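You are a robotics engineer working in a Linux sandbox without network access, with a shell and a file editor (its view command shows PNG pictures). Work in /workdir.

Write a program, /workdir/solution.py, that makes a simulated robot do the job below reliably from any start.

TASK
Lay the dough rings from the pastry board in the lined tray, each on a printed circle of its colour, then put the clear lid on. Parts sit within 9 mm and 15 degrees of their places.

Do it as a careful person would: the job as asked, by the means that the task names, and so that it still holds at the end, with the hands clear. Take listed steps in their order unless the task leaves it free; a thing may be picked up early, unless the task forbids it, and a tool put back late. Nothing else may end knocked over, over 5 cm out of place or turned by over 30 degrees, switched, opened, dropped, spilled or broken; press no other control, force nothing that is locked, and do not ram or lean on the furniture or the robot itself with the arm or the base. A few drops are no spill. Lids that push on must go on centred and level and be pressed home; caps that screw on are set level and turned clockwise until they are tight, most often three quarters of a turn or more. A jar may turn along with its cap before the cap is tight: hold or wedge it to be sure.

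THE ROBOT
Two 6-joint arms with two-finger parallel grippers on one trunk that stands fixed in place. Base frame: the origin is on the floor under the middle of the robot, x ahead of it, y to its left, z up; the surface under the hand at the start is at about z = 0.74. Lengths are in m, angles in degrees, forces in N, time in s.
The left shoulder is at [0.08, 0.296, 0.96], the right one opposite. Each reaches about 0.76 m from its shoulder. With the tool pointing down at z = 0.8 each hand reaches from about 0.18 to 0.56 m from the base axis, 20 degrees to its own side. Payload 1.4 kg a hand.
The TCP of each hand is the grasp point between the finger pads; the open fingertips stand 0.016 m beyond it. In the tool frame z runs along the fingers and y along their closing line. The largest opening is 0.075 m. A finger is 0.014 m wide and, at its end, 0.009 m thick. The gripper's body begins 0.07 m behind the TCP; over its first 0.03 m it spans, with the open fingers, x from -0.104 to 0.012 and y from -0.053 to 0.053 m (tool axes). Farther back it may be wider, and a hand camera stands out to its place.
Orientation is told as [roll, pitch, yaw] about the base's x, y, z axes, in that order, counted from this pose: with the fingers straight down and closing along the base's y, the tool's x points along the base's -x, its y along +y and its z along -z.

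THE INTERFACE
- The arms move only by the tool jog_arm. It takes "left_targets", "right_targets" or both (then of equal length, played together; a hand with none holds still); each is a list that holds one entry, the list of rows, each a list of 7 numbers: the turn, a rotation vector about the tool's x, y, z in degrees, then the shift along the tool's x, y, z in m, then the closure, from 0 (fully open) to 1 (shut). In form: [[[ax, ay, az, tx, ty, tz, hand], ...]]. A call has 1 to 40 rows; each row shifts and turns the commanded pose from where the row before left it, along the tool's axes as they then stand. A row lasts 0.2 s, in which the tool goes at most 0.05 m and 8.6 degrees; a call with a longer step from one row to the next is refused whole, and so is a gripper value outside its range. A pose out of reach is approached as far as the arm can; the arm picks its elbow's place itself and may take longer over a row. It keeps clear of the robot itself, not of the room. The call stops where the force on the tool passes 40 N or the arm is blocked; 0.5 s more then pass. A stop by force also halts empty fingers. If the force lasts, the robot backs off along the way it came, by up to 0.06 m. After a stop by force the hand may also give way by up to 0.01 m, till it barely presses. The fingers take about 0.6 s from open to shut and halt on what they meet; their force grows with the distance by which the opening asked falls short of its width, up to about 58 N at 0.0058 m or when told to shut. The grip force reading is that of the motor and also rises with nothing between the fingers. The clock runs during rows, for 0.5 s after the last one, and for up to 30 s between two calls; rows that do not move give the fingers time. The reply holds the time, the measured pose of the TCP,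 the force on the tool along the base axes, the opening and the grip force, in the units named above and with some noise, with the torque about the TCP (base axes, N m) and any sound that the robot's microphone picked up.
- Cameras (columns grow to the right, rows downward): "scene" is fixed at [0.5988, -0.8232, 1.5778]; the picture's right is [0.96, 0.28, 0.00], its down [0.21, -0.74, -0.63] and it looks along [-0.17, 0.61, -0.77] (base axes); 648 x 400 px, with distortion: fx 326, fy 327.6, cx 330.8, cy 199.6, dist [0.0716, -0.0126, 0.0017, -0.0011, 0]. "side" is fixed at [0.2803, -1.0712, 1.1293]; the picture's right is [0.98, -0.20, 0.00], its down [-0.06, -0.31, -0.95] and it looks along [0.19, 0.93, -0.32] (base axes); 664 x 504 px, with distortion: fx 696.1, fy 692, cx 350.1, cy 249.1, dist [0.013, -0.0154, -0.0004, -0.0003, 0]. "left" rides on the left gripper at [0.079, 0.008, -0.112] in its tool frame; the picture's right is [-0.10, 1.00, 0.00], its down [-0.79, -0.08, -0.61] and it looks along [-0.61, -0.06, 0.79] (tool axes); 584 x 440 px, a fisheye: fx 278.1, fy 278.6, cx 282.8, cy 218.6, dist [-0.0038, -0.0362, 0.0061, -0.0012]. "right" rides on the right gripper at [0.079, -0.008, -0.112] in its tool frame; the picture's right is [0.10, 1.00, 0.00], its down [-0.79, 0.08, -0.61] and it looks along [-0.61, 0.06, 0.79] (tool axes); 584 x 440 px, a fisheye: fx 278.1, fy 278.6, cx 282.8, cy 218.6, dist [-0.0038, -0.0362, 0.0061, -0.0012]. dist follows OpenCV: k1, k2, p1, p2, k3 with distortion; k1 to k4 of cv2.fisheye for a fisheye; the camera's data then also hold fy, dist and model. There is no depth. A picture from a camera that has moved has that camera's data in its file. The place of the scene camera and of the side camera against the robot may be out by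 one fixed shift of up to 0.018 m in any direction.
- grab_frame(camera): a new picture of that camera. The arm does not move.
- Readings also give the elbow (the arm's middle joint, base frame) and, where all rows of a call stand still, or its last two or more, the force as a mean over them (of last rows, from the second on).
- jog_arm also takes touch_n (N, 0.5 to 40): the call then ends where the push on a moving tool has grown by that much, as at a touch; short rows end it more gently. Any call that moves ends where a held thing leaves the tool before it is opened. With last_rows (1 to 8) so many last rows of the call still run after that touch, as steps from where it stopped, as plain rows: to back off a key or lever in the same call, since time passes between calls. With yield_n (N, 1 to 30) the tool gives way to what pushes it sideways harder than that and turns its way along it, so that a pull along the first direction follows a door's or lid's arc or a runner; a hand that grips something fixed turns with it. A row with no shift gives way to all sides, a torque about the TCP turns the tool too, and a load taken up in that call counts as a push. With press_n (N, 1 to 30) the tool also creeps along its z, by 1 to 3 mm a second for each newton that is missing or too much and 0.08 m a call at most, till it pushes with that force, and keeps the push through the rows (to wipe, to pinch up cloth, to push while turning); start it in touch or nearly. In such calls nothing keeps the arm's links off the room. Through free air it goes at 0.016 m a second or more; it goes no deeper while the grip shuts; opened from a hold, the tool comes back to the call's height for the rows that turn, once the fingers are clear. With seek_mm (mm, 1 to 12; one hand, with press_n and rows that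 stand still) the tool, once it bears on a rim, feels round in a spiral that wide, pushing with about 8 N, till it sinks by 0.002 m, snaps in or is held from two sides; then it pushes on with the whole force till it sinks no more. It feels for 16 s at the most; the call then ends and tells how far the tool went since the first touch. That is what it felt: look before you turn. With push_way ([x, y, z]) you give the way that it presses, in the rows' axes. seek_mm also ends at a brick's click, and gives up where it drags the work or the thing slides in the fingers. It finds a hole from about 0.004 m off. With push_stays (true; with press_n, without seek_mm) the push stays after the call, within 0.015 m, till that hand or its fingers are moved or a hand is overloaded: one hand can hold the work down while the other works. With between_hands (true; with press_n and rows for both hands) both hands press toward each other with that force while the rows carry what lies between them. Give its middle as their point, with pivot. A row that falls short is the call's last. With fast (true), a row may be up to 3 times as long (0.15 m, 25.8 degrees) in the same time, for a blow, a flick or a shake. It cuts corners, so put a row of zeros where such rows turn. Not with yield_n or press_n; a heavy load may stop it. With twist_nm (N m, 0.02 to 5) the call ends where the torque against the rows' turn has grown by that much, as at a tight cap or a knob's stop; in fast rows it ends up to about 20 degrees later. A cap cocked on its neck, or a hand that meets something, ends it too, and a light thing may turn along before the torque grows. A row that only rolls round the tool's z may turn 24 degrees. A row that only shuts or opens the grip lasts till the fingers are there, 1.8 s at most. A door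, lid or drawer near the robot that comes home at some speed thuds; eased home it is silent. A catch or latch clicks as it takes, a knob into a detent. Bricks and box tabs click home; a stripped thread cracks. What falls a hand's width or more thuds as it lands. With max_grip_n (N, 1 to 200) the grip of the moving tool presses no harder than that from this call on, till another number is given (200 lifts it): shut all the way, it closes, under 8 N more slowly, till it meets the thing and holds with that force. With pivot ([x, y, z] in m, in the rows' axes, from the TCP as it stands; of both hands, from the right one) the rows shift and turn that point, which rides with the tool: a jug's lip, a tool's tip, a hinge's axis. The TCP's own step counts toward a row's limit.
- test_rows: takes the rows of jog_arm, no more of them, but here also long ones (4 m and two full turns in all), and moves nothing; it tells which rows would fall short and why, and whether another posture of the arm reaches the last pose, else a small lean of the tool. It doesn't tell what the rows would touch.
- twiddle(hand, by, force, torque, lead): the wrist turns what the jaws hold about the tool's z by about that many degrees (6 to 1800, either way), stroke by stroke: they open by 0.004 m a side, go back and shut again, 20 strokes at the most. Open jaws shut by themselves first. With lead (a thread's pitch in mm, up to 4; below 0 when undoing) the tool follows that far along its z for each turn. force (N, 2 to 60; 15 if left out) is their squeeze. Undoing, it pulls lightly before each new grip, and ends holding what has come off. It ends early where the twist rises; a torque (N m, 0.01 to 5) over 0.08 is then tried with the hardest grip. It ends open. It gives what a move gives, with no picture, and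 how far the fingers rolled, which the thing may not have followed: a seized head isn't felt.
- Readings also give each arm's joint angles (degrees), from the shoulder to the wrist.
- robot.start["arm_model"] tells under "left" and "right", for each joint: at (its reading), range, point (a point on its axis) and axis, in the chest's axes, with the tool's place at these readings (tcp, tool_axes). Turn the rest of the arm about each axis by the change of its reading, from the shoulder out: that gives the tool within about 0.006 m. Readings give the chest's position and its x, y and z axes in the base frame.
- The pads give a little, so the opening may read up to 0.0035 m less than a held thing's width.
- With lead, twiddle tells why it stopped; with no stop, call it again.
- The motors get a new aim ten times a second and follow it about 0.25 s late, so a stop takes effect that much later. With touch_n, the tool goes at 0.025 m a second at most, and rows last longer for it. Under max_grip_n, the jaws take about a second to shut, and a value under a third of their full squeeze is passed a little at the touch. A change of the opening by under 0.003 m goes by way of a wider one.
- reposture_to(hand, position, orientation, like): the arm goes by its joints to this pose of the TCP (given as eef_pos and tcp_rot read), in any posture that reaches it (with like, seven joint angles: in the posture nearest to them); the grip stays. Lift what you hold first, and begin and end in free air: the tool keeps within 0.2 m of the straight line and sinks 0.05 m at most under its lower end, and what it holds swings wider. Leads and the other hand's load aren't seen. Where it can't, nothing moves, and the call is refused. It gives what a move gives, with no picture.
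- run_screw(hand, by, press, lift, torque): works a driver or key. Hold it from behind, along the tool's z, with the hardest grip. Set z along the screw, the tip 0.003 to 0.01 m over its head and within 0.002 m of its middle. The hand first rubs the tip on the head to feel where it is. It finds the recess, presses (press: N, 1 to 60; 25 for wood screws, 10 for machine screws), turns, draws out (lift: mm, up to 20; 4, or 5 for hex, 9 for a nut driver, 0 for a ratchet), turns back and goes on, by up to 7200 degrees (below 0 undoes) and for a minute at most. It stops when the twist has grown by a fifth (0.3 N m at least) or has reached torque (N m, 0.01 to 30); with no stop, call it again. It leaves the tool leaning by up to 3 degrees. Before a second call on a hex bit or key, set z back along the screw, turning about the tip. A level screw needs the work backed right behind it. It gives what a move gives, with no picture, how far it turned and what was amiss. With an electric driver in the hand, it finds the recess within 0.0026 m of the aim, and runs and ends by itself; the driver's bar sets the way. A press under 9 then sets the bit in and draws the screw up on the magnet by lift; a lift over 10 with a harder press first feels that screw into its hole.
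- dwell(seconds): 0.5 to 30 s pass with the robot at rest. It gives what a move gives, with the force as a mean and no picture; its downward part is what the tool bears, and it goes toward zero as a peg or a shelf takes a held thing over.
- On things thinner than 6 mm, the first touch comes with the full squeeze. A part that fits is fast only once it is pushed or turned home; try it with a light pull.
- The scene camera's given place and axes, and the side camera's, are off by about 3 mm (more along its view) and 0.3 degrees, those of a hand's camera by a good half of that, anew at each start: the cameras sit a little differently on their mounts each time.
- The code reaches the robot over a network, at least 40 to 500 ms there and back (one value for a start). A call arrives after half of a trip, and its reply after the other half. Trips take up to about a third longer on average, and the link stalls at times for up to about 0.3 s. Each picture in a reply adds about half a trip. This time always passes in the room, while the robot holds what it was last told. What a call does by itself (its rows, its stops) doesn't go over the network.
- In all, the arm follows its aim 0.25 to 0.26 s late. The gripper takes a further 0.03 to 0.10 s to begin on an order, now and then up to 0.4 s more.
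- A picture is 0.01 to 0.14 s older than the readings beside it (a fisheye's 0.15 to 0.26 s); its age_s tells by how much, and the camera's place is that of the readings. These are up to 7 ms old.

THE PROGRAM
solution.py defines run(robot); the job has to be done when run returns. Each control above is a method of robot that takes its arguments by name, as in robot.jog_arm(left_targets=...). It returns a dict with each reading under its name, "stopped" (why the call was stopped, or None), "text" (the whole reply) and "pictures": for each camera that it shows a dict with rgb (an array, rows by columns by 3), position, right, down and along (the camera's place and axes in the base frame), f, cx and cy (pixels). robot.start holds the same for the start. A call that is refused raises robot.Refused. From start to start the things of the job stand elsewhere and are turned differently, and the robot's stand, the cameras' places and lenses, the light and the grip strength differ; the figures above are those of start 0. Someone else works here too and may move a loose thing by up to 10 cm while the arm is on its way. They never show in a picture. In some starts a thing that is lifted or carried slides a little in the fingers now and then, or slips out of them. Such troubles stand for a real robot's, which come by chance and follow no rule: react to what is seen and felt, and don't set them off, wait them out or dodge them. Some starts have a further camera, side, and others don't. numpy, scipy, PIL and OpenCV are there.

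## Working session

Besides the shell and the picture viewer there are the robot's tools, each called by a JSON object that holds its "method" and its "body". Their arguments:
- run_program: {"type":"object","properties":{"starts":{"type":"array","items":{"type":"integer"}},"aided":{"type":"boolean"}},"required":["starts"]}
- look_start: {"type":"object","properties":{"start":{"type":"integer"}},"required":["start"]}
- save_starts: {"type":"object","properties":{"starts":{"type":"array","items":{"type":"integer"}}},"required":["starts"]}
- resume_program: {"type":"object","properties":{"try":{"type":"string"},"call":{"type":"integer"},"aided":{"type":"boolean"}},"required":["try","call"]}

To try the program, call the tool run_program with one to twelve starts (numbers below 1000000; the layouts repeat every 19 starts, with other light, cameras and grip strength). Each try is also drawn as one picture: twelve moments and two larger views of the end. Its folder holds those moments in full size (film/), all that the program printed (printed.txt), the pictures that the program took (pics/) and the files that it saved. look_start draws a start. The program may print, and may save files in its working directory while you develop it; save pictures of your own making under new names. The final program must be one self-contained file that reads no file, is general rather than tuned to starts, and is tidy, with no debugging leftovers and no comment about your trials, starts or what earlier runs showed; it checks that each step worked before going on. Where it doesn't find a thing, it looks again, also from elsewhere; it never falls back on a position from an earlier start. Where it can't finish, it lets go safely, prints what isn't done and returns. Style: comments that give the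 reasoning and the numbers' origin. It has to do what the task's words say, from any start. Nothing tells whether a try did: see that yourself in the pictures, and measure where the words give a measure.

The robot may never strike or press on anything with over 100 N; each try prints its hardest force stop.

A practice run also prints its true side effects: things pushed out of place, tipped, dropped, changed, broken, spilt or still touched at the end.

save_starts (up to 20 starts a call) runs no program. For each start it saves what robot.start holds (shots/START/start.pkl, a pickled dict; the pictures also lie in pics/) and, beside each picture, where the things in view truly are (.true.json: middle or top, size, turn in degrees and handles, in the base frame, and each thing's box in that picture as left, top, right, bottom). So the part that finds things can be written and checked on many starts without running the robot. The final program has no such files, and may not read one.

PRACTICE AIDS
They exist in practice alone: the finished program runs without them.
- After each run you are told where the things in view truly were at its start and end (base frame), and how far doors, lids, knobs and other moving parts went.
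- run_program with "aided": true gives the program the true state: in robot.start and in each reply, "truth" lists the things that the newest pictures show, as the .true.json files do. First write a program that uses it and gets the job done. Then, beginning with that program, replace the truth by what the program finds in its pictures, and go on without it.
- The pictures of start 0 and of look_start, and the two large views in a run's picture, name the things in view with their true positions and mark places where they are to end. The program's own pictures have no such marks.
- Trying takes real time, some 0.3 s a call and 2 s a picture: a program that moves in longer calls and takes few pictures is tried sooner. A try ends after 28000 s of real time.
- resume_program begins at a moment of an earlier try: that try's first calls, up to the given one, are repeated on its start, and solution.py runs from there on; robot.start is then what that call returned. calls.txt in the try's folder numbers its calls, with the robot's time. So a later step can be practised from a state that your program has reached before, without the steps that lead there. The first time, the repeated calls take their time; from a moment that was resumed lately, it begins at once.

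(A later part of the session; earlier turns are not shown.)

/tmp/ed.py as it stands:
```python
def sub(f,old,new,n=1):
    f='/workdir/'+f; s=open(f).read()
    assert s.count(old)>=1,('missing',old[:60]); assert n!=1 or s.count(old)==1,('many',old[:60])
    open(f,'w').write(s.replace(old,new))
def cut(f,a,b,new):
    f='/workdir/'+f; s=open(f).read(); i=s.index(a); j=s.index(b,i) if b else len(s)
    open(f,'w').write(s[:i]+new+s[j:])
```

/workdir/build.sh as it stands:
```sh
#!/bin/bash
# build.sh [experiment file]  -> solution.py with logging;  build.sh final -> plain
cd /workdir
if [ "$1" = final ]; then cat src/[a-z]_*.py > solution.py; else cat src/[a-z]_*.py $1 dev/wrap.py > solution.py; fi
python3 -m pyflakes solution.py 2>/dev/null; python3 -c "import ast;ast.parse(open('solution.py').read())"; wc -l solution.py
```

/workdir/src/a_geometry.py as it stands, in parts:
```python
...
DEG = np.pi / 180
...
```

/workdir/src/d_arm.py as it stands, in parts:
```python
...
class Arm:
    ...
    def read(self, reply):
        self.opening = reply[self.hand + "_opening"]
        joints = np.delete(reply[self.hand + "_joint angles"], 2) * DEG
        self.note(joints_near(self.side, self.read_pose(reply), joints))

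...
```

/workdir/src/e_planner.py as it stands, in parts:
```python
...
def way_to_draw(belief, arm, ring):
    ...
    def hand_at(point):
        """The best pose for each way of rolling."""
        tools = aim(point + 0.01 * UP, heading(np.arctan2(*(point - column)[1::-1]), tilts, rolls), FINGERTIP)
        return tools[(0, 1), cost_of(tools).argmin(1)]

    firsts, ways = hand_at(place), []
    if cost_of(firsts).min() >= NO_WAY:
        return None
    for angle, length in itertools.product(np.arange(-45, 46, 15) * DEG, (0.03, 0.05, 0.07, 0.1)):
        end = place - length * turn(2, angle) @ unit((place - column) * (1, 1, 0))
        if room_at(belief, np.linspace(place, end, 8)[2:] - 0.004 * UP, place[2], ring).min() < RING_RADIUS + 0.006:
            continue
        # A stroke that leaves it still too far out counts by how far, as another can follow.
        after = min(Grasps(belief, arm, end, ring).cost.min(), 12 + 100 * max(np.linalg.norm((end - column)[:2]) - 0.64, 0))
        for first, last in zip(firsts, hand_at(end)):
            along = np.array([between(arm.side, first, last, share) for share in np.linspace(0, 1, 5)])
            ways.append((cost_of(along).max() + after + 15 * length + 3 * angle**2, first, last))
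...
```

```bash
            priority = 3 * ring.failures - (0 if cell is None else 30 * self.seat_of(cell)[0])
            if in_hand:
                as_held = np.where(np.arange(len(TILTS)) == np.abs(TILTS - self.held.tilt).argmin(), 0, NO_WAY)
                taking = [as_held + NO_WAY * (arm is not self.held.arm) for arm in self.arms]
            else:
                taking = [by_tilt(arm, belief.place(ring), ring) for arm in self.arms]
            for arm, take, lay in zip(self.arms, taking, laying):
                extra = priority + 0.7 * (arm is not self.active)
                if cell is not None and (cost := (take + lay).min()) < NO_WAY:
                    moves.append((cost + extra, ring, partial(self.carry_ring, arm, ring, lay, cell, None)))
                for place in places if take.min() < NO_WAY and (cell is not None or near_goal or in_hand) else []:
                    rest = onward(by_tilt(arm, place))
                    later = min((by_tilt(other, place) + costs).min() for other, costs in zip(self.arms, laying))
                    if (cost := (take + rest).min() + later) < NO_WAY:
                        cost += RELAY_COST + extra + (place[2] < BOARD_Z + 0.002)
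                        moves.append((cost, ring, partial(self.carry_ring, arm, ring, rest, None, place)))
            if not in_hand and cell is not None and np.min(taking) > RELAY_COST:
                hard.append((ring, priority + 2 * RELAY_COST))
        for ring, extra in hard:   # a draw is mostly followed by a relay; planning one takes long, so only where it may win
            for arm in self.arms:
                far = np.linalg.norm((belief.place(ring) - column_of(arm.side))[:2]) > 0.58
                if far and all(move[0] > extra + 2 for move in moves) and (way := way_to_draw(belief, arm, ring)):
                    moves.append((way[0] + extra, ring, partial(self.draw_nearer, arm, ring, *way[1:])))
        return min(moves, key=lambda move: move[0], default=None)

    def empty_cells(self):
        laid = [self.belief.place(ring) for ring in set(self.belief.rings) - set(self.loose_rings())]
        return [cell for cell in range(len(CELLS)) if all(np.linalg.norm(self.seat_of(cell) - p) > 0.02 for p in laid)]

    def step_with_rings(self):
        """Do the next thing for the rings; False if there is nothing more to do for them."""
        belief = self.belief
        if belief.lost_at is not None and not self.held:
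            point, belief.lost_at = belief.lost_at, None
            for swing in (0, 12, -12):
                if len(belief.rings) < len(CELLS):
                    self.look_at(point, swing)
        elif move := self.plan([self.held.ring] if self.held else [r for r in self.loose_rings() if r.failures < 6]):
            self.inspected = False
            try:
                move[2]()
            except Setback:
                move[1].failures += 1
                raise
        elif self.held:
            self.set_down()
        elif not self.inspected:
            for ahead, swing in ((-0.06, -8), (0.09, 8)):
                self.look_at(belief.cells().mean(0) + (ahead, 0, 0), swing)
            self.inspected = True
        elif self.empty_cells() and self.surveys < 4:
            self.survey()
        else:
            return False
        return True

    def step_with_lid(self):
        """Do the next thing for the lid; False if there is nothing more to do for it."""
        if not self.held:
            lid = self.find_lid()
            if self.belief.cell_colours is None:
                raise Setback("the tray has moved")
            self.lid_is_on = self.lid_sits(lid)
            if self.lid_is_on or self.lid_tries >= 4:
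                return False
            self.take_lid(lid)
        self.seat_lid()
        return True

    def set_down(self):
        """Put the load down right where it is; the soft arm stops with a few newtons on whatever is there."""
        middle = carry(self.held.arm.tool, self.held.middle)
        self.let_go(middle[2] - self.belief.level_at(middle)[0] - TUBE_HEIGHT)

    def recover(self):
        """After a setback: learn whether the hand still holds its load, and lift it clear."""
        arm = self.active or self.arms[0]
        arm.read(arm.robot.dwell(seconds=1))
        if self.held and arm.opening < self.held.WIDTH[0]:
            self.lose_hold()
        attempt(arm.go, *self.rise(arm))

    def work(self):
        """First the rings, then the lid.  Gives what isn't done."""
        undone, stages = {}, [self.step_with_rings, self.step_with_lid]

        def step():
            if self.belief.cell_colours is None:
                self.find_tray()
            elif not stages[0]():
                if stages.pop(0) == self.step_with_rings:
                    undone.update({cell: f"a {COLOURS[self.belief.cell_colours[cell]]} circle has no ring on it"
                                   for cell in self.empty_cells()})

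        for _ in range(MOST_STEPS):
            if stages and not attempt(step):
                self.recover()
        return list(undone.values()) + ["the rings are not all laid"] * (len(stages) == 2) + ["the lid is not on"] * (not self.lid_is_on)


def attempt(action, *arguments):
    """Whether an action went through; a setback is told."""
    try:
        action(*arguments)
        return True
    except Setback as setback:
        print("Setback:", setback)
        return False


def run(robot):
    job = Job(robot)
    attempt(job.survey)
    undone = job.work()
    if job.held:
        attempt(job.set_down)
    if job.active:
        attempt(job.park, job.active)
    print("Not done: " + "; ".join(undone) if undone else "The rings lie on their circles and the lid is on.")
''')
sub('src/f_job.py','''        moves, places = [], self.resting_places()''','''        moves, hard, places = [], [], self.resting_places()''')

# dev wrapper
sub('dev/wrap.py','Job.check_held','HeldRing.find_in',2)
sub('dev/wrap.py','''        h=s.held; m=h.middle.copy()''','''        h=s; m=h.middle.copy()''')
sub('dev/wrap.py','''        q0=s.q.copy(); follow(s,path,free); bl''','''        q0=s.q.copy(); follow(s,path,free)
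        if not len(path): return
        bl''')
cut('dev/wrap.py','_wd=way_to_draw',None,'''_dn=Job.draw_nearer
def _dn2(s,arm,ring,a,b):
    ev('DRAW',arm.hand,s.belief.place(ring)*1000,'to',carry(b,FINGERTIP)*1000,Rotation.from_matrix(a[:3,:3]).as_euler('ZYZ',degrees=True),Rotation.from_matrix(b[:3,:3]).as_euler('ZYZ',degrees=True),s.belief.readings_for(arm.side,a)/DEG)
    _dn(s,arm,ring,a,b); ev('  drawn',s.belief.place(ring)*1000 if ring in s.belief.rings else 'lost')
Job.draw_nearer=_dn2
def attempt(action,*a):
    try: action(*a); return True
    except Setback as e: ev('SETBACK',e); print('%.0f'%ROB.t,'Setback:',str(e)[:110]); return False
_ls=Job.lid_sits
def _ls2(s,lid):
    r=_ls(s,lid); a,b=difference(s.lid_seat(lid),lid); ev('LIDSITS',r,b*1000,a/DEG); return r
Job.lid_sits=_ls2
_sv=Job.survey
def _sv2(s): ev('SURVEY'); _sv(s); ev('  board',s.belief.board,'tray',s.belief.state[TRAY]*1000)
Job.survey=_sv2
_fl3=Job.find_lid
def _fl4(s):
    if not s.lid_tries and s.lid_at is None: ev('OFFS',*[(lambda d:(d[np.linalg.norm(d,axis=1).argmin()]*1000).round().astype(int))(s.belief.place(r)-s.belief.cells()-TUBE_HEIGHT*UP) for r in s.belief.rings])
    return _fl3(s)
Job.find_lid=_fl4
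''')
E
python3 /tmp/e1.py && ./build.sh && cat > dev/paper.py <<'E'
from lib import *
LAY=pickle.load(open('layouts.pkl','rb'))
class R: pass
def board_for(l):
    P=np.array([p for c,p in l['rings']]); on=P[:,2]>.752; best=None
    tx,ty=l['tray'][0][:2]
    for x in np.arange(.25,.65,.004):
        for y in np.arange(ty+.282,ty+.36,.004):
            d=box_distance(P,(np.array([x,y]),0,np.array([.15,.15])))
            s=min((-d[on]).min()+.005,(d[~on]-.026).min(),0.004)-.02*abs(x-(tx-.05))-.02*abs(y-ty-.30)
            if best is None or s>best[0]: best=s,(np.array([x,y]),0.,np.array([.15,.15]))
    return best[1]
def yt(Rm): return round(np.arctan2(-Rm[0,1],Rm[1,1])/DEG),round(np.arctan2(-Rm[2,0],-Rm[2,2])/DEG)
def sim(i,verbose):
    l=LAY[i]; r=R(); r.start=pickle.load(open(f'/workdir/shots/{i}/start.pkl','rb')); job=Job(r); B=job.belief
    B.cell_colours=np.repeat([2,1,0],5); B.state[TRAY][:3]=*l['tray'][0][:2],(l['tray'][1]+90)*DEG; B.board=board_for(l)
    for c,p in l['rings']: B.add(Ring(c),np.array(p),.001)
    out=[]; 
    for k in range(45):
        t=time.time(); m=job.plan(job.loose_rings())
        if m is None: break
        f=m[2]; ring=m[1]; p=B.place(ring); arm=f.args[0]; job.active=arm
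        if f.func.__name__=='draw_nearer':
            q=carry(f.args[3],FINGERTIP)*(1,1,0)+p[2]*UP; c=way_to_draw(B,arm,ring)[0]
            out.append((c,f'D{arm.hand[0]} {(p[:2]*1000).round()}->{(q[:2]*1000).round()} {c:.1f} tilt {np.arccos(-f.args[2][2,2])/DEG:.0f} q3 {B.readings_for(arm.side,f.args[2])[2]/DEG:.0f}','D'))
            B.forget(ring)
        else:
            _,_,tc,cell,place=f.args; g=Grasps(B,arm,p,ring); c,Rm,o=g.best(tc); tilt=np.arctan2(-Rm[2,0],-Rm[2,2]); c1=c-tc[np.abs(TILTS-tilt).argmin()]
            B.forget(ring); q=place if cell is None else job.seat_of(cell)
            c2,R2,o2=Grasps(B,arm,q).best(tilt_change_cost(TILTS,tilt))
            out.append((max(c1,c2),f'{arm.hand[0]} {(p[:2]*1000).round()} {c1:.1f}{yt(Rm)} q3 {B.readings_for(arm.side,aim(p,Rm))[2]/DEG:.0f} -> {cell} {(q[:2]*1000).round()} {c2:.1f}{yt(R2)}','R' if cell is None else 'L'))
        B.add(ring,q,.001)
    print(i,''.join(o[2] for o in out),'left',[(B.place(r)[:2]*1000).round() for r in job.loose_rings()],'board',B.board[0])
    for c,s,_ in out:
        if c>verbose or s[0]=='D': print('     ',s)
if __name__=='__main__':
    for i in map(int,sys.argv[2:]): sim(i,float(sys.argv[1]))
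E
cd dev; export OMP_NUM_THREADS=1 OPENBLAS_NUM_THREADS=1; (timeout 550 python3 paper.py 5 0 1 2 3 4 5 6 7 8 9 > /tmp/p1.txt 2>&1 &  timeout 550 python3 paper.py 5 10 11 12 13 14 15 16 17 18 > /tmp/p2.txt 2>&1; wait); cat /tmp/p1.txt /tmp/p2.txt
```

```text
1738 solution.py
0 LLLLLLLLLLLRLLLRL left [] board [0.4  0.11]
      r [417.  -9.] 0.1(39, 18) q3 89 -> 14 [ 571. -139.] 8.7(42, 18)
      r [431.  79.] 0.5(46, 30) q3 83 -> 4 [ 571. -267.] 8.6(40, 30)
      r [287.   7.] 0.4(66, 24) q3 121 -> 3 [ 513. -267.] 5.3(-50, 24)
      l [267. 255.] 0.6(-54, 18) q3 155 -> 11 [ 395. -139.] 5.5(-47, 18)
      r [335.  10.] 0.2(48, 24) q3 113 -> 2 [ 454. -267.] 5.3(47, 24)
      l [666. 252.] 1.6(-17, 43) q3 71 -> 1 [ 395. -267.] 8.6(-53, 43)
      r [636. -22.] 3.8(38, 37) q3 35 -> 10 [ 337. -139.] 8.2(42, 34)
      r [335.  10.] 0.5(48, 30) q3 120 -> 0 [ 337. -267.] 7.7(43, 30)
1 LLLLLLLLLLLRLRLDLRL left [] board [0.39 0.1 ]
      r [463.  56.] 0.2(41, 24) q3 68 -> 4 [ 537. -259.] 8.3(41, 24)
      r [539. -19.] 0.4(42, 24) q3 58 -> 14 [ 537. -131.] 9.1(-40, 24)
      l [486. 353.] 0.5(7, 30) q3 116 -> 13 [ 479. -131.] 5.1(-46, 30)
      Dl [738. 142.]->[641. 165.] 2.0 tilt 48 q3 52
      l [641. 165.] 0.5(-13, 30) q3 50 -> 10 [ 303. -131.] 9.4(-43, 30)
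      r [335.  10.] 0.5(48, 30) q3 120 -> 0 [ 303. -259.] 8.5(40, 30)
2 LLLLLLLLLLRLLLLL left [] board [0.51 0.2 ]
      r [387. 107.] 0.8(57, 34) q3 92 -> 4 [ 645. -171.] 8.9(36, 34)
      r [459. 107.] 1.3(64, 40) q3 81 -> 14 [650. -43.] 9.6(36, 40)
      r [440. 115.] 0.2(48, 24) q3 55 -> 3 [ 586. -169.] 5.5(44, 24)
      l [574. 431.] 1.5(14, 43) q3 101 -> 2 [ 528. -167.] 7.4(-51, 43)
      l [659. 135.] 1.0(-15, 34) q3 44 -> 10 [415. -35.] 7.1(-43, 34)
      l [400. 470.] 0.8(15, 34) q3 133 -> 0 [ 410. -163.] 8.5(-47, 34)
3 LLRLLLLLLRLLRLRLLDLL left [] board [0.46 0.11]
      r [337.   7.] 0.5(48, 30) q3 120 -> 4 [ 625. -255.] 8.5(41, 30)
      r [409.   7.] 0.5(41, 30) q3 105 -> 14 [ 628. -127.] 8.6(41, 30)
      l [609. 119.] 0.8(-18, 34) q3 70 -> 10 [ 393. -123.] 8.4(-46, 34)
      Dl [740. 121.]->[643. 146.] 2.1 tilt 50 q3 50
      l [661.  11.] 3.4(-26, 43) q3 33 -> 0 [ 390. -251.] 14.6(-35, 40)
4 LLLLLLRLLLLLLRLLDRL left [] board [0.43 0.1 ]
      r [450.  -3.] 0.2(37, 24) q3 88 -> 14 [ 600. -137.] 9.1(41, 24)
      r [337.  79.] 0.4(66, 24) q3 95 -> 13 [ 542. -138.] 5.3(-47, 24)
      r [409. 151.] 0.6(58, 30) q3 65 -> 4 [ 603. -265.] 9.1(40, 30)
      r [519. 144.] 1.3(44, 40) q3 49 -> 2 [ 485. -267.] 5.0(-50, 40)
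      r [335.  10.] 0.2(48, 24) q3 113 -> 1 [ 426. -268.] 5.4(-49, 24)
      l [644.  25.] 1.4(-25, 40) q3 43 -> 10 [ 365. -141.] 10.1(-37, 37)
      Dl [756.  35.]->[663.  71.] 5.3 tilt 60 q3 32
      r [335.  10.] 0.5(48, 30) q3 120 -> 0 [ 368. -269.] 8.0(42, 30)
5 LLLLLLLLLRLLRLRLDLRL left [] board [0.45 0.09]
      r [343.   0.] 0.2(47, 24) q3 113 -> 4 [ 617. -264.] 9.2(-38, 24)
      r [415.   2.] 0.5(40, 30) q3 105 -> 14 [ 612. -136.] 9.4(41, 30)
      r [341.  72.] 0.6(65, 30) q3 104 -> 13 [ 553. -138.] 5.1(-48, 30)
      Dl [692.  39.]->[627.  66.] 1.8 tilt 44 q3 52
      l [627.  66.] 0.8(-16, 34) q3 49 -> 10 [ 377. -144.] 8.6(-42, 34)
      r [335.  10.] 0.5(48, 30) q3 120 -> 0 [ 382. -272.] 8.9(41, 30)
6 LLLLDLLLLLRLLLLDLL left [] board [0.47 0.2 ]
      Dl [775. 372.]->[676. 362.] 2.3 tilt 56 q3 49
      r [336.  84.] 0.7(66, 30) q3 102 -> 4 [ 637. -159.] 9.5(38, 30)
      r [459. 107.] 1.3(58, 40) q3 82 -> 14 [637. -31.] 8.9(43, 40)
      l [489. 459.] 0.8(14, 34) q3 113 -> 10 [403. -31.] 7.8(-44, 34)
      Dl [748.  86.]->[653. 116.] 2.5 tilt 58 q3 51
      l [715. 190.] 2.7(-10, 43) q3 36 -> 0 [ 403. -159.] 11.3(-35, 40)
7 LLLLLLLLLLRLRLRLLDDDRL left [] board [0.44 0.09]
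      r [279. -10.] 0.6(65, 30) q3 133 -> 4 [ 620. -270.] 8.3(39, 30)
      r [566.  25.] 0.6(33, 30) q3 46 -> 14 [ 623. -142.] 8.5(40, 30)
      r [315.  78.] 0.5(62, 18) q3 91 -> 13 [ 564. -141.] 5.4(48, 18)
      r [335.  10.] 0.1(48, 18) q3 105 -> 3 [ 562. -269.] 5.6(-50, 18)
      r [335.  10.] 0.2(48, 24) q3 113 -> 2 [ 503. -268.] 5.2(46, 24)
      l [670.  79.] 1.7(-20, 40) q3 40 -> 10 [ 388. -138.] 9.9(-41, 37)
      Dr [747. -68.]->[717. -70.] 24.0 tilt 52 q3 36
      Dl [717. -70.]->[666.  16.] 14.2 tilt 64 q3 26
      Dl [666.  16.]->[639.  29.] 1.7 tilt 40 q3 53
      r [335.  10.] 0.8(48, 34) q3 125 -> 0 [ 385. -266.] 7.5(42, 34)
8 LLLLLLLLRLRLRLDLLDRLRL left [] board [0.46 0.1 ]
      r [337.   7.] 0.5(48, 30) q3 120 -> 4 [ 587. -259.] 8.1(40, 30)
      r [409.   7.] 0.2(41, 24) q3 97 -> 14 [ 587. -131.] 8.7(42, 24)
      r [370.  10.] 0.2(45, 24) q3 105 -> 3 [ 529. -259.] 5.2(47, 24)
      Dl [701. 107.]->[653. 121.] 1.6 tilt 40 q3 53
      l [337. 223.] 0.5(-16, 30) q3 152 -> 10 [ 353. -131.] 8.7(-44, 30)
      Dl [688.  -6.]->[650.  27.] 2.7 tilt 48 q3 50
      r [405.  80.] 0.8(48, 34) q3 95 -> 0 [ 353. -259.] 8.1(44, 34)
9 LLLLLLLLLLRLRLDLLDRL left [] board [0.45 0.12]
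      r [312. -11.] 0.5(49, 30) q3 128 -> 4 [ 587. -259.] 8.1(40, 30)
      r [409.   7.] 0.2(41, 24) q3 97 -> 14 [ 587. -131.] 8.7(42, 24)
      r [370.  10.] 0.2(45, 24) q3 105 -> 3 [ 529. -259.] 5.2(47, 24)
      Dl [732. 162.]->[663. 176.] 1.8 tilt 44 q3 50
      l [663. 176.] 1.6(-12, 43) q3 69 -> 1 [ 411. -259.] 8.4(-52, 43)
      l [312. 196.] 0.6(-34, 30) q3 155 -> 10 [ 353. -131.] 8.7(-44, 30)
      Dl [687.   7.]->[642.  28.] 2.0 tilt 46 q3 50
      r [405.  80.] 0.8(48, 34) q3 95 -> 0 [ 353. -259.] 8.1(44, 34)
10 LLLLLLLLLLLLLLL left [] board [0.32 0.15]
      l [309.  57.] 0.5(-44, 30) q3 137 -> 14 [494. -90.] 8.0(-42, 30)
      r [381. 129.] 0.3(59, 24) q3 69 -> 4 [ 489. -218.] 9.1(-43, 24)
      r [453. 201.] 1.5(52, 37) q3 40 -> 2 [ 372. -214.] 5.0(45, 34)
      l [364. 369.] 0.2(13, 24) q3 140 -> 1 [ 313. -212.] 7.4(-52, 24)
      l [642. -35.] 3.3(-30, 46) q3 40 -> 0 [ 254. -210.] 13.4(-141, 40)
      l [204. 297.] 3.7(-37, -12) q3 146 -> 10 [259. -82.] 13.5(-44, -6)
11 LLLLLDLLLLLRLLLLDL left [] board [0.47 0.22]
      Dl [759. 290.]->[659. 291.] 2.0 tilt 48 q3 50
      r [387. 107.] 0.5(57, 30) q3 86 -> 4 [ 637. -159.] 9.5(38, 30)
      r [493.  81.] 1.6(77, 40) q3 70 -> 14 [637. -31.] 8.9(43, 40)
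      l [659. 291.] 0.5(-1, 30) q3 48 -> 0 [ 403. -159.] 8.4(-41, 30)
      Dl [775. 101.]->[679. 128.] 4.4 tilt 60 q3 35
      l [679. 128.] 1.3(-16, 40) q3 46 -> 10 [403. -31.] 9.3(-38, 37)
12 LLLRLDLLLRLLLRLRLLRLD left [array([695.,  30.])] board [0.51 0.09]
      Dl [779. 102.]->[709. 173.] 11.0 tilt 60 q3 30
      r [387.   7.] 1.5(43, 43) q3 125 -> 4 [ 711. -274.] 20.8(-22, 43)
      r [531.  79.] 0.8(39, 34) q3 55 -> 3 [ 653. -273.] 5.6(45, 34)
      r [363. 234.] 1.9(78, 34) q3 45 -> 2 [ 594. -272.] 5.2(-51, 34)
      r [405.  80.] 0.1(48, 18) q3 68 -> 1 [ 535. -271.] 5.6(-51, 18)
      r [459.   7.] 1.9(38, 46) q3 113 -> 14 [ 714. -146.] 21.7(31, 46)
      r [405.  10.] 0.1(42, 18) q3 88 -> 11 [ 537. -143.] 5.1(48, 18)
      l [731. 246.] 2.8(-11, 46) q3 37 -> 10 [ 479. -142.] 13.3(-35, 40)
      r [405.  10.] 0.5(42, 30) q3 106 -> 0 [ 476. -270.] 7.8(40, 30)
      Dl [724. -11.]->[695.  30.] 20.3 tilt 56 q3 37
13 LLRLLLLLLRLLRLRLLDLRL left [] board [0.43 0.1 ]
      r [480. -13.] 0.2(34, 24) q3 81 -> 14 [ 599. -133.] 8.5(41, 24)
      r [430. 139.] 0.2(50, 24) q3 47 -> 13 [ 541. -133.] 5.0(49, 24)
      r [337.   7.] 0.5(48, 30) q3 120 -> 4 [ 599. -261.] 8.3(40, 30)
      r [550.  76.] 0.8(38, 34) q3 46 -> 3 [ 541. -261.] 5.0(47, 34)
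      r [335.  10.] 0.2(48, 24) q3 113 -> 2 [ 482. -261.] 5.1(47, 24)
      l [315. 166.] 0.5(-34, 30) q3 152 -> 10 [ 365. -133.] 7.9(-43, 30)
      Dl [755.  43.]->[661.  78.] 4.2 tilt 60 q3 37
      l [661.  78.] 1.3(-20, 40) q3 47 -> 5 [ 365. -197.] 7.3(-28, 37)
      r [335.  10.] 0.8(48, 34) q3 125 -> 0 [ 365. -261.] 7.7(43, 34)
14 LLLLLLLLLLLLRLDLRL left [] board [0.38 0.1 ]
      r [359.   7.] 0.1(46, 18) q3 100 -> 14 [ 559. -130.] 8.8(43, 18)
      r [287.   7.] 0.6(66, 30) q3 128 -> 4 [ 562. -258.] 8.5(41, 30)
      r [503. 151.] 1.1(46, 37) q3 45 -> 3 [ 503. -259.] 5.3(-49, 37)
      r [431. 223.] 1.5(61, 40) q3 46 -> 2 [ 444. -260.] 5.6(-48, 40)
      Dl [705.  49.]->[612.  85.] 2.0 tilt 46 q3 50
      l [229. 126.] 2.3(-106, 34) q3 151 -> 10 [ 324. -134.] 8.6(-41, 34)
      r [405.  80.] 0.8(48, 34) q3 95 -> 0 [ 327. -262.] 7.6(44, 34)
15 LLLLLLLLLLRLDLRLLRL left [] board [0.38 0.09]
      r [359.   7.] 0.2(46, 24) q3 108 -> 14 [ 547. -136.] 8.7(43, 24)
      r [462. 103.] 0.2(45, 24) q3 51 -> 13 [ 488. -138.] 5.2(51, 24)
      r [247.  -5.] 0.9(82, 30) q3 135 -> 4 [ 552. -264.] 9.2(-38, 30)
      l [329. 349.] 0.2(4, 24) q3 149 -> 11 [ 371. -142.] 5.3(-127, 24)
      Dl [679. -57.]->[592.  -7.] 2.3 tilt 54 q3 49
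      r [335.  10.] 0.5(48, 30) q3 120 -> 1 [ 376. -270.] 5.2(-49, 30)
      l [675. 156.] 1.1(-13, 37) q3 45 -> 10 [ 312. -144.] 10.9(-42, 34)
      r [335.  10.] 0.5(48, 30) q3 120 -> 0 [ 317. -272.] 8.3(42, 30)
16 LLLLLLLLLLLRLLLRL left [] board [0.39 0.15]
      r [431.  79.] 0.2(46, 24) q3 72 -> 4 [ 537. -259.] 8.3(41, 24)
      r [503.  79.] 0.5(41, 30) q3 58 -> 14 [ 537. -131.] 8.8(-40, 30)
      r [345. -15.] 0.1(45, 18) q3 108 -> 12 [ 420. -131.] 5.0(49, 18)
      l [660. 316.] 1.0(2, 37) q3 65 -> 1 [ 361. -259.] 8.0(-50, 37)
      l [228. 238.] 3.5(-92, 30) q3 159 -> 10 [ 303. -131.] 9.4(-43, 30)
      r [370.  45.] 0.5(48, 30) q3 106 -> 0 [ 303. -259.] 8.5(40, 30)
17 LLLLLLLLLLLRLRLLRL left [] board [0.33 0.17]
      l [290.  35.] 0.5(-49, 30) q3 137 -> 14 [ 496. -108.] 8.5(-37, 30)
      r [381. 129.] 0.9(65, 34) q3 86 -> 4 [ 508. -236.] 8.6(44, 34)
      r [309. 201.] 2.3(100, 30) q3 62 -> 3 [ 449. -241.] 5.1(-45, 30)
      r [421. 238.] 1.8(68, 43) q3 48 -> 2 [ 391. -246.] 5.4(-45, 43)
      r [405.  80.] 0.2(48, 24) q3 79 -> 1 [ 332. -251.] 5.1(52, 24)
      l [237. 273.] 0.5(-39, 0) q3 147 -> 10 [ 262. -128.] 12.1(-35, 0)
      r [405.  80.] 0.1(48, 18) q3 68 -> 0 [ 274. -256.] 8.5(48, 18)
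18 LLLLLLLLLLLRLRLLRL left [] board [0.39 0.1 ]
      r [431.  79.] 0.2(46, 24) q3 72 -> 4 [ 553. -258.] 8.3(41, 24)
      r [442.  -3.] 0.1(38, 18) q3 80 -> 14 [ 553. -130.] 9.2(-41, 18)
      r [287.  79.] 1.2(89, 30) q3 109 -> 10 [ 319. -130.] 8.9(39, 30)
      r [335.  10.] 0.5(48, 30) q3 120 -> 0 [ 319. -258.] 8.7(39, 30)
```

```bash
cd /workdir && cat > /tmp/e2.py <<'E'
exec(open('/tmp/ed.py').read())
sub('src/e_planner.py','np.arange(-45, 46, 15) * DEG, (0.03','np.arange(-75, 76, 15) * DEG, (0.03')
E
python3 /tmp/e2.py && ./build.sh
```

```text
1738 solution.py
```

{"method": "run_program", "body": {"starts": [38,48,50,45]}}

```text
start 38: the program ran to its end; ended at 906 s after 509 calls; force stops 0; side effects: none; picture: runs/010_start38/film.png
truly, at the start (base frame, m): lined tray middle [0.454, -0.203, 0.761], turned -90.0 degrees; plain dough ring middle [0.267, 0.255, 0.757], turned -88.0 degrees; plain dough ring middle [0.417, -0.009, 0.757], turned 1.0 degrees; plain dough ring middle [0.344, 0.304, 0.748], turned 10.0 degrees; plain dough ring middle [0.287, 0.079, 0.757], turned -136.0 degrees; plain dough ring middle [0.636, -0.022, 0.748], turned 149.0 degrees; cocoa dough ring middle [0.358, 0.223, 0.757], turned -2.0 degrees; cocoa dough ring middle [0.502, -0.013, 0.757], turned -143.0 degrees; cocoa dough ring middle [0.288, 0.151, 0.757], turned 157.0 degrees; cocoa dough ring middle [0.359, 0.078, 0.757], turned 132.0 degrees; cocoa dough ring middle [0.436, 0.176, 0.757], turned -47.0 degrees; pandan dough ring middle [0.287, 0.007, 0.757], turned -69.0 degrees; pandan dough ring middle [0.478, 0.31, 0.748], turned -128.0 degrees; pandan dough ring middle [0.688, 0.164, 0.748], turned 67.0 degrees; pandan dough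 ring middle [0.666, 0.252, 0.748], turned 47.0 degrees; pandan dough ring middle [0.431, 0.079, 0.757], turned 40.0 degrees
truly, at the end (base frame, m): lined tray middle [0.462, -0.199, 0.761], turned -90.0 degrees; plain dough ring middle [0.404, -0.135, 0.752], turned -78.0 degrees; plain dough ring middle [0.581, -0.133, 0.752], turned 15.0 degrees; plain dough ring middle [0.344, -0.135, 0.752], turned -91.0 degrees; plain dough ring middle [0.522, -0.135, 0.752], turned 108.0 degrees; plain dough ring middle [0.468, -0.132, 0.752], turned 176.0 degrees; cocoa dough ring middle [0.344, -0.199, 0.752], turned -54.0 degrees; cocoa dough ring middle [0.578, -0.198, 0.752], turned -166.0 degrees; cocoa dough ring middle [0.404, -0.198, 0.752], turned 116.0 degrees; cocoa dough ring middle [0.519, -0.199, 0.752], turned 44.0 degrees; cocoa dough ring middle [0.461, -0.2, 0.752], turned -83.0 degrees; pandan dough ring middle [0.522, -0.264, 0.752], turned -93.0 degrees; pandan dough ring middle [0.346, -0.263, 0.752], turned 126.0 degrees; pandan dough ring middle [0.405, -0.267, 0.752], turned 37.0 degrees; pandan dough ring middle [0.465, -0.262, 0.752], turned 9.0 degrees; pandan dough ring middle [0.581, -0.263, 0.752], turned 100.0 degrees
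66 Setback: a ring is not where it was
The rings lie on their circles and the lid is on.

start 48: the program ran to its end; ended at 1178 s after 578 calls; force stops 0; side effects: none; picture: runs/010_start48/film.png
truly, at the start (base frame, m): lined tray middle [0.374, -0.149, 0.761], turned -92.0 degrees; plain dough ring middle [0.204, 0.297, 0.757], turned -162.0 degrees; plain dough ring middle [0.309, 0.057, 0.757], turned -161.0 degrees; plain dough ring middle [0.381, 0.201, 0.757], turned -27.0 degrees; plain dough ring middle [0.237, 0.129, 0.757], turned -136.0 degrees; plain dough ring middle [0.549, 0.176, 0.748], turned 104.0 degrees; cocoa dough ring middle [0.308, 0.273, 0.757], turned -2.0 degrees; cocoa dough ring middle [0.398, 0.033, 0.757], turned 21.0 degrees; cocoa dough ring middle [0.238, 0.201, 0.757], turned 157.0 degrees; cocoa dough ring middle [0.309, 0.128, 0.757], turned 132.0 degrees; cocoa dough ring middle [0.517, 0.397, 0.748], turned -145.0 degrees; pandan dough ring middle [0.237, 0.057, 0.757], turned -69.0 degrees; pandan dough ring middle [0.642, -0.035, 0.748], turned 2.0 degrees; pandan dough ring middle [0.453, 0.202, 0.757], turned -119.0 degrees; pandan dough ring middle [0.363, 0.369, 0.748], turned 62.0 degrees; pandan dough ring middle [0.381, 0.129, 0.757], turned 40.0 degrees
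truly, at the end (base frame, m): lined tray middle [0.379, -0.151, 0.761], turned -91.0 degrees; plain dough ring middle [0.263, -0.082, 0.752], turned 146.0 degrees; plain dough ring middle [0.498, -0.088, 0.752], turned -161.0 degrees; plain dough ring middle [0.377, -0.089, 0.752], turned 20.0 degrees; plain dough ring middle [0.323, -0.082, 0.752], turned 97.0 degrees; plain dough ring middle [0.438, -0.09, 0.752], turned 48.0 degrees; cocoa dough ring middle [0.321, -0.148, 0.752], turned -2.0 degrees; cocoa dough ring middle [0.496, -0.151, 0.752], turned -20.0 degrees; cocoa dough ring middle [0.258, -0.15, 0.752], turned -177.0 degrees; cocoa dough ring middle [0.379, -0.149, 0.752], turned 136.0 degrees; cocoa dough ring middle [0.437, -0.151, 0.752], turned 163.0 degrees; pandan dough ring middle [0.257, -0.216, 0.752], turned -48.0 degrees; pandan dough ring middle [0.499, -0.217, 0.752], turned 84.0 degrees; pandan dough ring middle [0.377, -0.213, 0.752], turned -122.0 degrees; pandan dough ring middle [0.32, -0.217, 0.752], turned -5.0 degrees; pandan dough ring middle [0.441, -0.215, 0.752], turned 38.0 degrees
422 Setback: a ring is not where it was
641 Setback: the right arm stopped: right hand out of reach, approached as far as the arm can
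1051 Setback: the left arm stopped: stopped in row 7 (left hand): the held thing left the tool; the commanded pose is now th
1064 Setback: a ring is not where it was
The rings lie on their circles and the lid is on.

start 50: the program ran to its end; ended at 3711 s after 1904 calls; force stops 8, the hardest at 40 N; side effects: ring pandan is still touched; picture: runs/010_start50/film.png
truly, at the start (base frame, m): lined tray middle [0.595, -0.208, 0.761], turned -91.0 degrees; plain dough ring middle [0.731, 0.245, 0.748], turned 158.0 degrees; plain dough ring middle [0.459, 0.007, 0.757], turned -161.0 degrees; plain dough ring middle [0.591, 0.336, 0.748], turned -137.0 degrees; plain dough ring middle [0.53, 0.243, 0.757], turned -94.0 degrees; plain dough ring middle [0.569, -0.013, 0.757], turned 83.0 degrees; cocoa dough ring middle [0.458, 0.223, 0.757], turned -2.0 degrees; cocoa dough ring middle [0.724, -0.012, 0.748], turned 132.0 degrees; cocoa dough ring middle [0.388, 0.151, 0.757], turned 157.0 degrees; cocoa dough ring middle [0.459, 0.078, 0.757], turned 132.0 degrees; cocoa dough ring middle [0.604, 0.223, 0.757], turned 174.0 degrees; pandan dough ring middle [0.387, 0.007, 0.757], turned -69.0 degrees; pandan dough ring middle [0.366, 0.345, 0.748], turned -153.0 degrees; pandan dough ring middle [0.363, 0.233, 0.757], turned -120.0 degrees; pandan dough ring middle [0.779, 0.102, 0.748], turned -73.0 degrees; pandan dough ring middle [0.531, 0.079, 0.757], turned 40.0 degrees
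truly, at the end (base frame, m): lined tray middle [0.625, -0.214, 0.761], turned -86.0 degrees; plain dough ring middle [0.553, -0.145, 0.752], turned 104.0 degrees; plain dough ring middle [0.748, -0.13, 0.752], turned -175.0 degrees; plain dough ring middle [0.624, -0.147, 0.752], turned -153.0 degrees; plain dough ring middle [0.503, -0.159, 0.752], turned -117.0 degrees; plain dough ring middle [0.682, -0.137, 0.752], turned 81.0 degrees; cocoa dough ring middle [0.625, -0.212, 0.752], turned -32.0 degrees; cocoa dough ring middle [0.507, -0.223, 0.752], turned 47.0 degrees; cocoa dough ring middle [0.68, -0.214, 0.752], turned 105.0 degrees; cocoa dough ring middle [0.741, -0.206, 0.752], turned 52.0 degrees; cocoa dough ring middle [0.566, -0.219, 0.752], turned 128.0 degrees; pandan dough ring middle [0.758, -0.267, 0.752], turned -164.0 degrees; pandan dough ring middle [0.571, -0.278, 0.752], turned 175.0 degrees; pandan dough ring middle [0.629, -0.278, 0.752], turned -135.0 degrees; pandan dough ring middle [0.513, -0.284, 0.752], turned -107.0 degrees; pandan dough ring middle [0.69, -0.272, 0.752], turned 48.0 degrees
 it was
1110 Setback: the right arm stopped: stopped in row 5 (right hand): the force on the tool passed its limit at 40 N (the read
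1121 Setback: the right arm stopped: stopped in row 7 (right hand): the force on the tool passed its limit at 40 N (the read
1134 Setback: the right arm stopped: stopped in row 6 (right hand): the force on the tool passed its limit at 40 N (the read
1145 Setback: the right arm stopped: stopped in row 5 (right hand): the force on the tool passed its limit at 40 N (the read
1155 Setback: the right arm stopped: stopped in row 8 (right hand): the force on the tool passed its limit at 40 N (the read
1161 Setback: the right arm stopped: stopped in row 4 (right hand): the force on the tool passed its limit at 40 N (the read
1183 Setback: the right arm stopped: stopped in row 7 (right hand): the arm was blocked (hand on something outside); the com
1186 Setback: the right arm stopped: stopped in row 2 (right hand): the arm was blocked; the commanded pose is now the measu
1281 Setback: the tray was not found
1363 Setback: the tray was not found
1440 Setback: the tray was not found
1514 Setback: the tray was not found
1595 Setback: the tray was not found
1671 Setback: the tray was not found
1744 Setback: the tray was not found
1823 Setback: the tray was not found
1900 Setback: the tray was not found
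1976 Setback: the tray was not found
2056 Setback: the tray was not found
2133 Setback: the tray was not found
2210 Setback: the tray was not found
2290 Setback: the tray was not found
2366 Setback: the tray was not found
2439 Setback: the tray was not found
2519 Setback: the tray was not found
2596 Setback: the tray was not found
2669 Setback: the tray was not found
2749 Setback: the tray was not found
2824 Setback: the tray was not found
3178 Setback: the place for a ring has moved or is taken
3197 Setback: the tray was not found
3385 Setback: the right arm stopped: stopped in row 10 (right hand): the held thing left the tool; the commanded pose is now
3398 Setback: a ring is not where it was
3423 Setback: the right arm stopped: stopped in row 4 (right hand): the held thing left the tool; the commanded pose is now 
3578 Setback: the left arm stopped: left hand out of reach, approached as far as the arm can
3706 Setback: the jaws closed to 0.000 m, not on a ring
3711 Setback: the right arm stopped: stopped in row 4 (right hand): the force on the tool passed its limit at 40 N (the read
Not done: the rings are not all laid; the lid is not on

start 45: the program ran to its end; ended at 1036 s after 599 calls; force stops 0; side effects: none; picture: runs/010_start45/film.png
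truly, at the start (base frame, m): lined tray middle [0.504, -0.204, 0.761], turned -91.0 degrees; plain dough ring middle [0.473, 0.353, 0.748], turned -16.0 degrees; plain dough ring middle [0.566, 0.025, 0.757], turned -58.0 degrees; plain dough ring middle [0.481, 0.151, 0.757], turned -27.0 degrees; plain dough ring middle [0.315, 0.078, 0.757], turned -5.0 degrees; plain dough ring middle [0.67, 0.079, 0.748], turned -136.0 degrees; cocoa dough ring middle [0.408, 0.223, 0.757], turned -2.0 degrees; cocoa dough ring middle [0.481, 0.006, 0.757], turned 107.0 degrees; cocoa dough ring middle [0.332, 0.195, 0.757], turned -168.0 degrees; cocoa dough ring middle [0.409, 0.078, 0.757], turned 132.0 degrees; cocoa dough ring middle [0.604, 0.24, 0.754], turned 28.0 degrees; pandan dough ring middle [0.279, -0.01, 0.753], turned 166.0 degrees; pandan dough ring middle [0.299, 0.305, 0.748], turned -82.0 degrees; pandan dough ring middle [0.553, 0.152, 0.757], turned -119.0 degrees; pandan dough ring middle [0.392, 0.338, 0.748], turned 100.0 degrees; pandan dough ring middle [0.747, -0.068, 0.748], turned 47.0 degrees
truly, at the end (base frame, m): lined tray middle [0.504, -0.204, 0.761], turned -91.0 degrees; plain dough ring middle [0.451, -0.134, 0.752], turned -66.0 degrees; plain dough ring middle [0.625, -0.14, 0.752], turned -52.0 degrees; plain dough ring middle [0.565, -0.141, 0.752], turned -25.0 degrees; plain dough ring middle [0.508, -0.134, 0.752], turned -31.0 degrees; plain dough ring middle [0.387, -0.132, 0.752], turned -159.0 degrees; cocoa dough ring middle [0.444, -0.202, 0.752], turned -71.0 degrees; cocoa dough ring middle [0.624, -0.206, 0.752], turned 79.0 degrees; cocoa dough ring middle [0.506, -0.203, 0.752], turned 111.0 degrees; cocoa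 dough ring middle [0.565, -0.205, 0.752], turned 94.0 degrees; cocoa dough ring middle [0.383, -0.202, 0.752], turned 9.0 degrees; pandan dough ring middle [0.503, -0.265, 0.752], turned -44.0 degrees; pandan dough ring middle [0.445, -0.261, 0.752], turned -77.0 degrees; pandan dough ring middle [0.622, -0.272, 0.752], turned 159.0 degrees; pandan dough ring middle [0.565, -0.266, 0.752], turned -36.0 degrees; pandan dough ring middle [0.383, -0.265, 0.751], turned 139.0 degrees
854 Setback: the right arm stopped: stopped in row 12 (right hand): the held thing left the tool; the commanded pose is now
The rings lie on their circles and the lid is on.
```

```bash
cd /workdir; ls runs/010_start50 runs/010_start50/film; grep -v -e '  see' -e inhand -e '  held' -e '  grip' -e ' plan ' runs/010_start50/events.txt | head -120 | cut -c1-200
```

```text
runs/010_start50:
calls.txt
events.txt
film
film.png
log.pkl
pics
printed.txt
solution.py

runs/010_start50/film:
00_0s.png
01_86s.png
02_199s.png
03_318s.png
04_617s.png
05_949s.png
06_1304s.png
07_1788s.png
08_2448s.png
09_2861s.png
10_3343s.png
11_3711s.png
  0     0 SURVEY
 28    53   board (array([0.5, 0.1]), 1.5243183068186157, array([0.2, 0.2])) tray [ 585.7 -223.8  -55.7   58.6   64.2]
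 28    53 PICK right cocoa [458.  67. 757.] cost 2.9 yaw/tilt 55 40 open 66
 34    70   trim [0.2 0.2 2.5] -> [0.2 0.2 2.5] 0
 36    74 LAY [ 702. -232.  752.] cost 1.7 yaw/tilt 6 40 open 68
 41    84   trim [ 0.3 -0.9 -0.4] -> [ 0.3 -0.9 -0.4] 0
 45    90   laid off [6.2 0.8 0. ]
 45    90 PICK right cocoa [390. 141. 757.] cost 1.3 yaw/tilt 71 30 open 73
 50   101   trim [-1.  -1.2  2.8] -> [-1.  -1.2  2.8] 0
 52   105 LAY [ 646. -231.  752.] cost 0.5 yaw/tilt 7 30 open 73
 58   118   trim [-1.9 -0.7 -0.8] -> [0.7 0.6 0.5] 1
 62   123   laid off [6.2 1.  0.2]
 62   123 PICK right cocoa [463. 213. 757.] cost 3.6 yaw/tilt 58 43 open 73
 71   140   trim [-0.8  2.   3.6] -> [1.4 5.2 5.2] 4
 73   145 LAY [ 586. -227.  752.] cost 2.4 yaw/tilt 20 43 open 73
 79   157   trim [-3.  -0.8 -1.7] -> [1.  0.  0.5] 1
 83   162   laid off [ 1.2 -3.7 -0.1]
 83   162 DRAW left [736.8 225.  748. ] to [687.1 230.5 758. ] [ -6.3 138.  -90. ] [ -6.3 140.  -90. ] [ 0.2 73.6 50.3 14.6 86.7 86.5]
 90   182   trim [-2.8  1.9 -4.9] -> [ 0.6  0.4 -0.8] 1
 94   189   drawn [693.1 230.4 748.1]
 94   189 PICK left cocoa [606. 206. 757.] cost 0.5 yaw/tilt -10 24 open 73
 99   202   trim [-1.6  0.4  0.3] -> [-1.6  0.4  0.3] 0
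101   206 LAY [405.  80. 757.] cost 0.3 yaw/tilt -33 24 open 73
107   217   trim [-1.7  0.5 -1.5] -> [-0.1  0.1 -0.8] 1
111   222   laid off [ 0.2 -0.8  0.1]
111   222 PICK right cocoa [405.  79. 757.] cost 0.0 yaw/tilt 48 12 open 73
119   243   trim [-1.5 -2.5 -0. ] -> [1.2 0.3 1.4] 2
121   247 LAY [ 527. -224.  752.] cost 0.0 yaw/tilt 9 12 open 71
126   257   trim [-1.1 -0.8 -1. ] -> [-1.1 -0.8 -1. ] 0
130   262   laid off [-4.6 -3.  -0.1]
130   262 DRAW left [780.4  79.9 747.8] to [684.7 109.1 757.8] [-17. 116.  90.] [-17. 140.  90.] [ 19.6  92.2  29.9  -5.9  93.2 -88.3]
136   281   trim [-0.7  1.5 -2.3] -> [-0.7  1.5 -2.3] 0
140   290   drawn [689.7 107.6 747.8]
140   290 PICK right pandan [383.  -4. 757.] cost 20.0 yaw/tilt 43 40 open 71
146   308   trim [-0.6 -1.9  1.4] -> [-0.6 -1.9  1.4] 0
148   312 LAY [ 700. -297.  752.] cost 18.8 yaw/tilt -24 40 open 58
155   322 SETBACK the right arm stopped: stopped in row 2 (right hand): the force on the tool passed its limit at 40 N (the readings are from after the stop); the commanded pose is now the measured on
157   326 LAY [ 701. -298.  752.] cost 19.3 yaw/tilt -30 43 open 58
168   342   trim [ 3.5 -1.3 -3.3] -> [-0.2  0.6  0.4] 4
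174   349   laid off [3.3 2.  0. ]
174   349 PICK right pandan [528.  65. 757.] cost 5.1 yaw/tilt 38 34 open 73
183   367   trim [-3.  -0.1  1.4] -> [0.3 4.1 3.1] 4
185   371 LAY [ 642. -295.  752.] cost 5.0 yaw/tilt 49 34 open 58
194   388   trim [ 1.9  1.  -1.1] -> [ 3.1  1.2 -0.3] 4
200   395   laid off [8.  5.7 0.5]
200   395 PICK right cocoa [ 708. -231.  751.] cost 7.0 yaw/tilt 18 43 open 58
211   413   trim [ 2.6 -1.1  3.2] -> [ 6.1 -1.6  4.6] 4
213   416 LAY [ 704. -235.  752.] cost 2.9 yaw/tilt 18 46 open 60
218   423   trim [-0.3  0.6 -2.9] -> [-0.3  0.6 -2.9] 0
222   428   laid off [-3.6  1.2 -0.5]
222   428 PICK right pandan [364. 224. 757.] cost 5.0 yaw/tilt 78 34 open 73
230   446   trim [-1.9  0.6  1.4] -> [-0.1  1.8  1.4] 3
232   450 LAY [ 581. -293.  752.] cost 3.0 yaw/tilt 61 37 open 59
239   465   trim [-4.9  0.2 -1. ] -> [0.5 0.3 0.8] 2
243   471   laid off [1.3 5.3 0.6]
243   471 PICK right pandan [ 648. -292.  751.] cost 9.2 yaw/tilt -47 40 open 59
248   484   trim [ 2.  -0.1  1.7] -> [ 2.  -0.1  1.7] 0
250   488 LAY [ 641. -297.  752.] cost 6.0 yaw/tilt -54 40 open 58
256   497   trim [-3.3  0.6 -3. ] -> [ 0.8  0.8 -1.5] 1
260   502   laid off [ 2.7 -5.2  0.8]
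260   502 PICK left pandan [370. 335. 747.] cost 3.3 yaw/tilt 0 12 open 73
270   525   trim [-1.   3.8 -0.2] -> [1.2 3.9 0.1] 4
272   530 LAY [370.  10. 757.] cost 0.1 yaw/tilt -43 12 open 73
281   546   trim [-6.   6.6 -2. ] -> [-1.7  4.5 -2.1] 4
285   552   laid off [-1.   3.4  0.3]
285   552 PICK right pandan [369.  13. 757.] cost 4.8 yaw/tilt 45 34 open 73
292   570   trim [-1.9 -1.2  1.7] -> [-0.8  0.3  1.7] 1
294   575 LAY [ 523. -289.  752.] cost 4.2 yaw/tilt 49 34 open 58
300   586   trim [-2.  -0.3 -1.7] -> [-0.6 -0.8 -1.2] 1
304   592   laid off [-0.2  4.8  0.4]
304   592 PICK left pandan [689. 107. 748.] cost 3.5 yaw/tilt -17 43 open 66
310   609   trim [-0.3  0.4  0.6] -> [-0.3  0.4  0.6] 0
312   612 LAY [370.  10. 757.] cost 1.6 yaw/tilt -43 43 open 73
321   628   trim [-1.2  4.8 -3.5] -> [ 1.6 -2.   0.7] 4
325   634   laid off [ 4.4 -2.6  0.2]
325   634 PICK right pandan [374.   7. 757.] cost 8.7 yaw/tilt 44 30 open 73
331   651   trim [-1.7 -0.4  0.8] -> [-1.7 -0.4  0.8] 0
333   655 LAY [ 465. -287.  752.] cost 8.3 yaw/tilt 38 30 open 58
341   670   trim [-2.6  0.4 -2.2] -> [-1.1 -0.8 -1.8] 3
345   675   laid off [-2.8 -3.8 -0.1]
345   675 PICK right plain [458.  -1. 758.] cost 25.5 yaw/tilt 37 43 open 73
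350   686   trim [-0.2 -1.1 -0.5] -> [-0.2 -1.1 -0.5] 0
352   690 LAY [ 709. -172.  752.] cost 23.8 yaw/tilt 17 43 open 58
361   705   trim [0.  1.8 1.9] -> [-0.8 -0.5  0.3] 2
365   711   laid off [-6.8 -4.1 -0.6]
365   711 PICK right plain [563. -29. 759.] cost 7.7 yaw/tilt 46 37 open 73
370   720   trim [-0.5  1.2 -0.2] -> [-0.5  1.2 -0.2] 0
372   724 LAY [ 650. -168.  752.] cost 6.7 yaw/tilt 43 37 open 58
378   734   trim [-3.3  0.2 -4.2] -> [-0.8  0.2 -0.5] 1
380   738 SETBACK the right arm stopped: right hand out of reach, approached as far as the arm can
382   742 LAY [ 650. -168.  752.] cost 6.7 yaw/tilt 43 37 open 58
393   758   trim [1.6 1.4 8.6] -> [ 3.7 -0.6  7.8] 4
397   763   laid off [ 7.  -0.7  0. ]
397   763 PICK left plain [531. 229. 758.] cost 0.0 yaw/tilt -9 12 open 73
400   775 SETBACK a ring is not where it was
402   778 PICK left plain [597. 321. 747.] cost 0.4 yaw/tilt -4 18 open 73
411   793   trim [4.8 2.8 3.4] -> [4.4 0.9 3.3] 4
413   798 LAY [370.  10. 757.] cost 0.1 yaw/tilt -43 18 open 73
419   809   trim [0.4 2.8 1.3] -> [ 1.2 -0.   1.7] 1
423   814   laid off [ 7.8 -2.7  1.2]
423   814 PICK right plain [378.   7. 758.] cost 3.9 yaw/tilt 44 24 open 73
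430   834   trim [1.7 3.6 6.3] -> [1.1 1.  2.1] 1
432   838 LAY [ 591. -164.  752.] cost 3.1 yaw/tilt 56 24 open 58
441   854   trim [-0.6 -0.8  7.7] -> [3.2 1.5 7.1] 4
445   859   laid off [11.   5.   0.8]
445   859 PICK right plain [ 599. -160.  753.] cost 10.5 yaw/tilt 51 30 open 58
452   870   trim [1.5 1.1 1.2] -> [1.5 1.1 1.2] 0
454   874 LAY [ 591. -164.  752.] cost 2.9 yaw/tilt 56 30 open 58
463   888   trim [ 6.5 -0.7  7.2] -> [ 2.1 -1.5  4. ] 4
467   893   laid off [13.1  5.3  1.8]
467   893 PICK left plain [691. 228. 749.] cost 2.6 yaw/tilt -6 37 open 70
473   911   trim [ 1.6 -0.5  1.7] -> [ 1.6 -0.5  1.7] 0
475   915 LAY [405.  10. 757.] cost 1.0 yaw/tilt -40 37 open 73
482   928   trim [-1.8  1.5 -1.5] -> [0.5 0.  0. ] 2
486   933   laid off [0.8 0.2 0.7]
486   933 PICK right plain [406.  10. 758.] cost 1.3 yaw/tilt 42 18 open 73
493   952   trim [1.7 3.7 4. ] -> [-1.8 -0.1  1.4] 1
495   957 LAY [ 531. -160.  752.] cost 1.2 yaw/tilt 59 18 open 60
504   972   trim [ 2.9 -2.7  5.1] -> [ 2.3 -1.9  3.7] 4
508   979   laid off [11.6  3.1  1.1]
```

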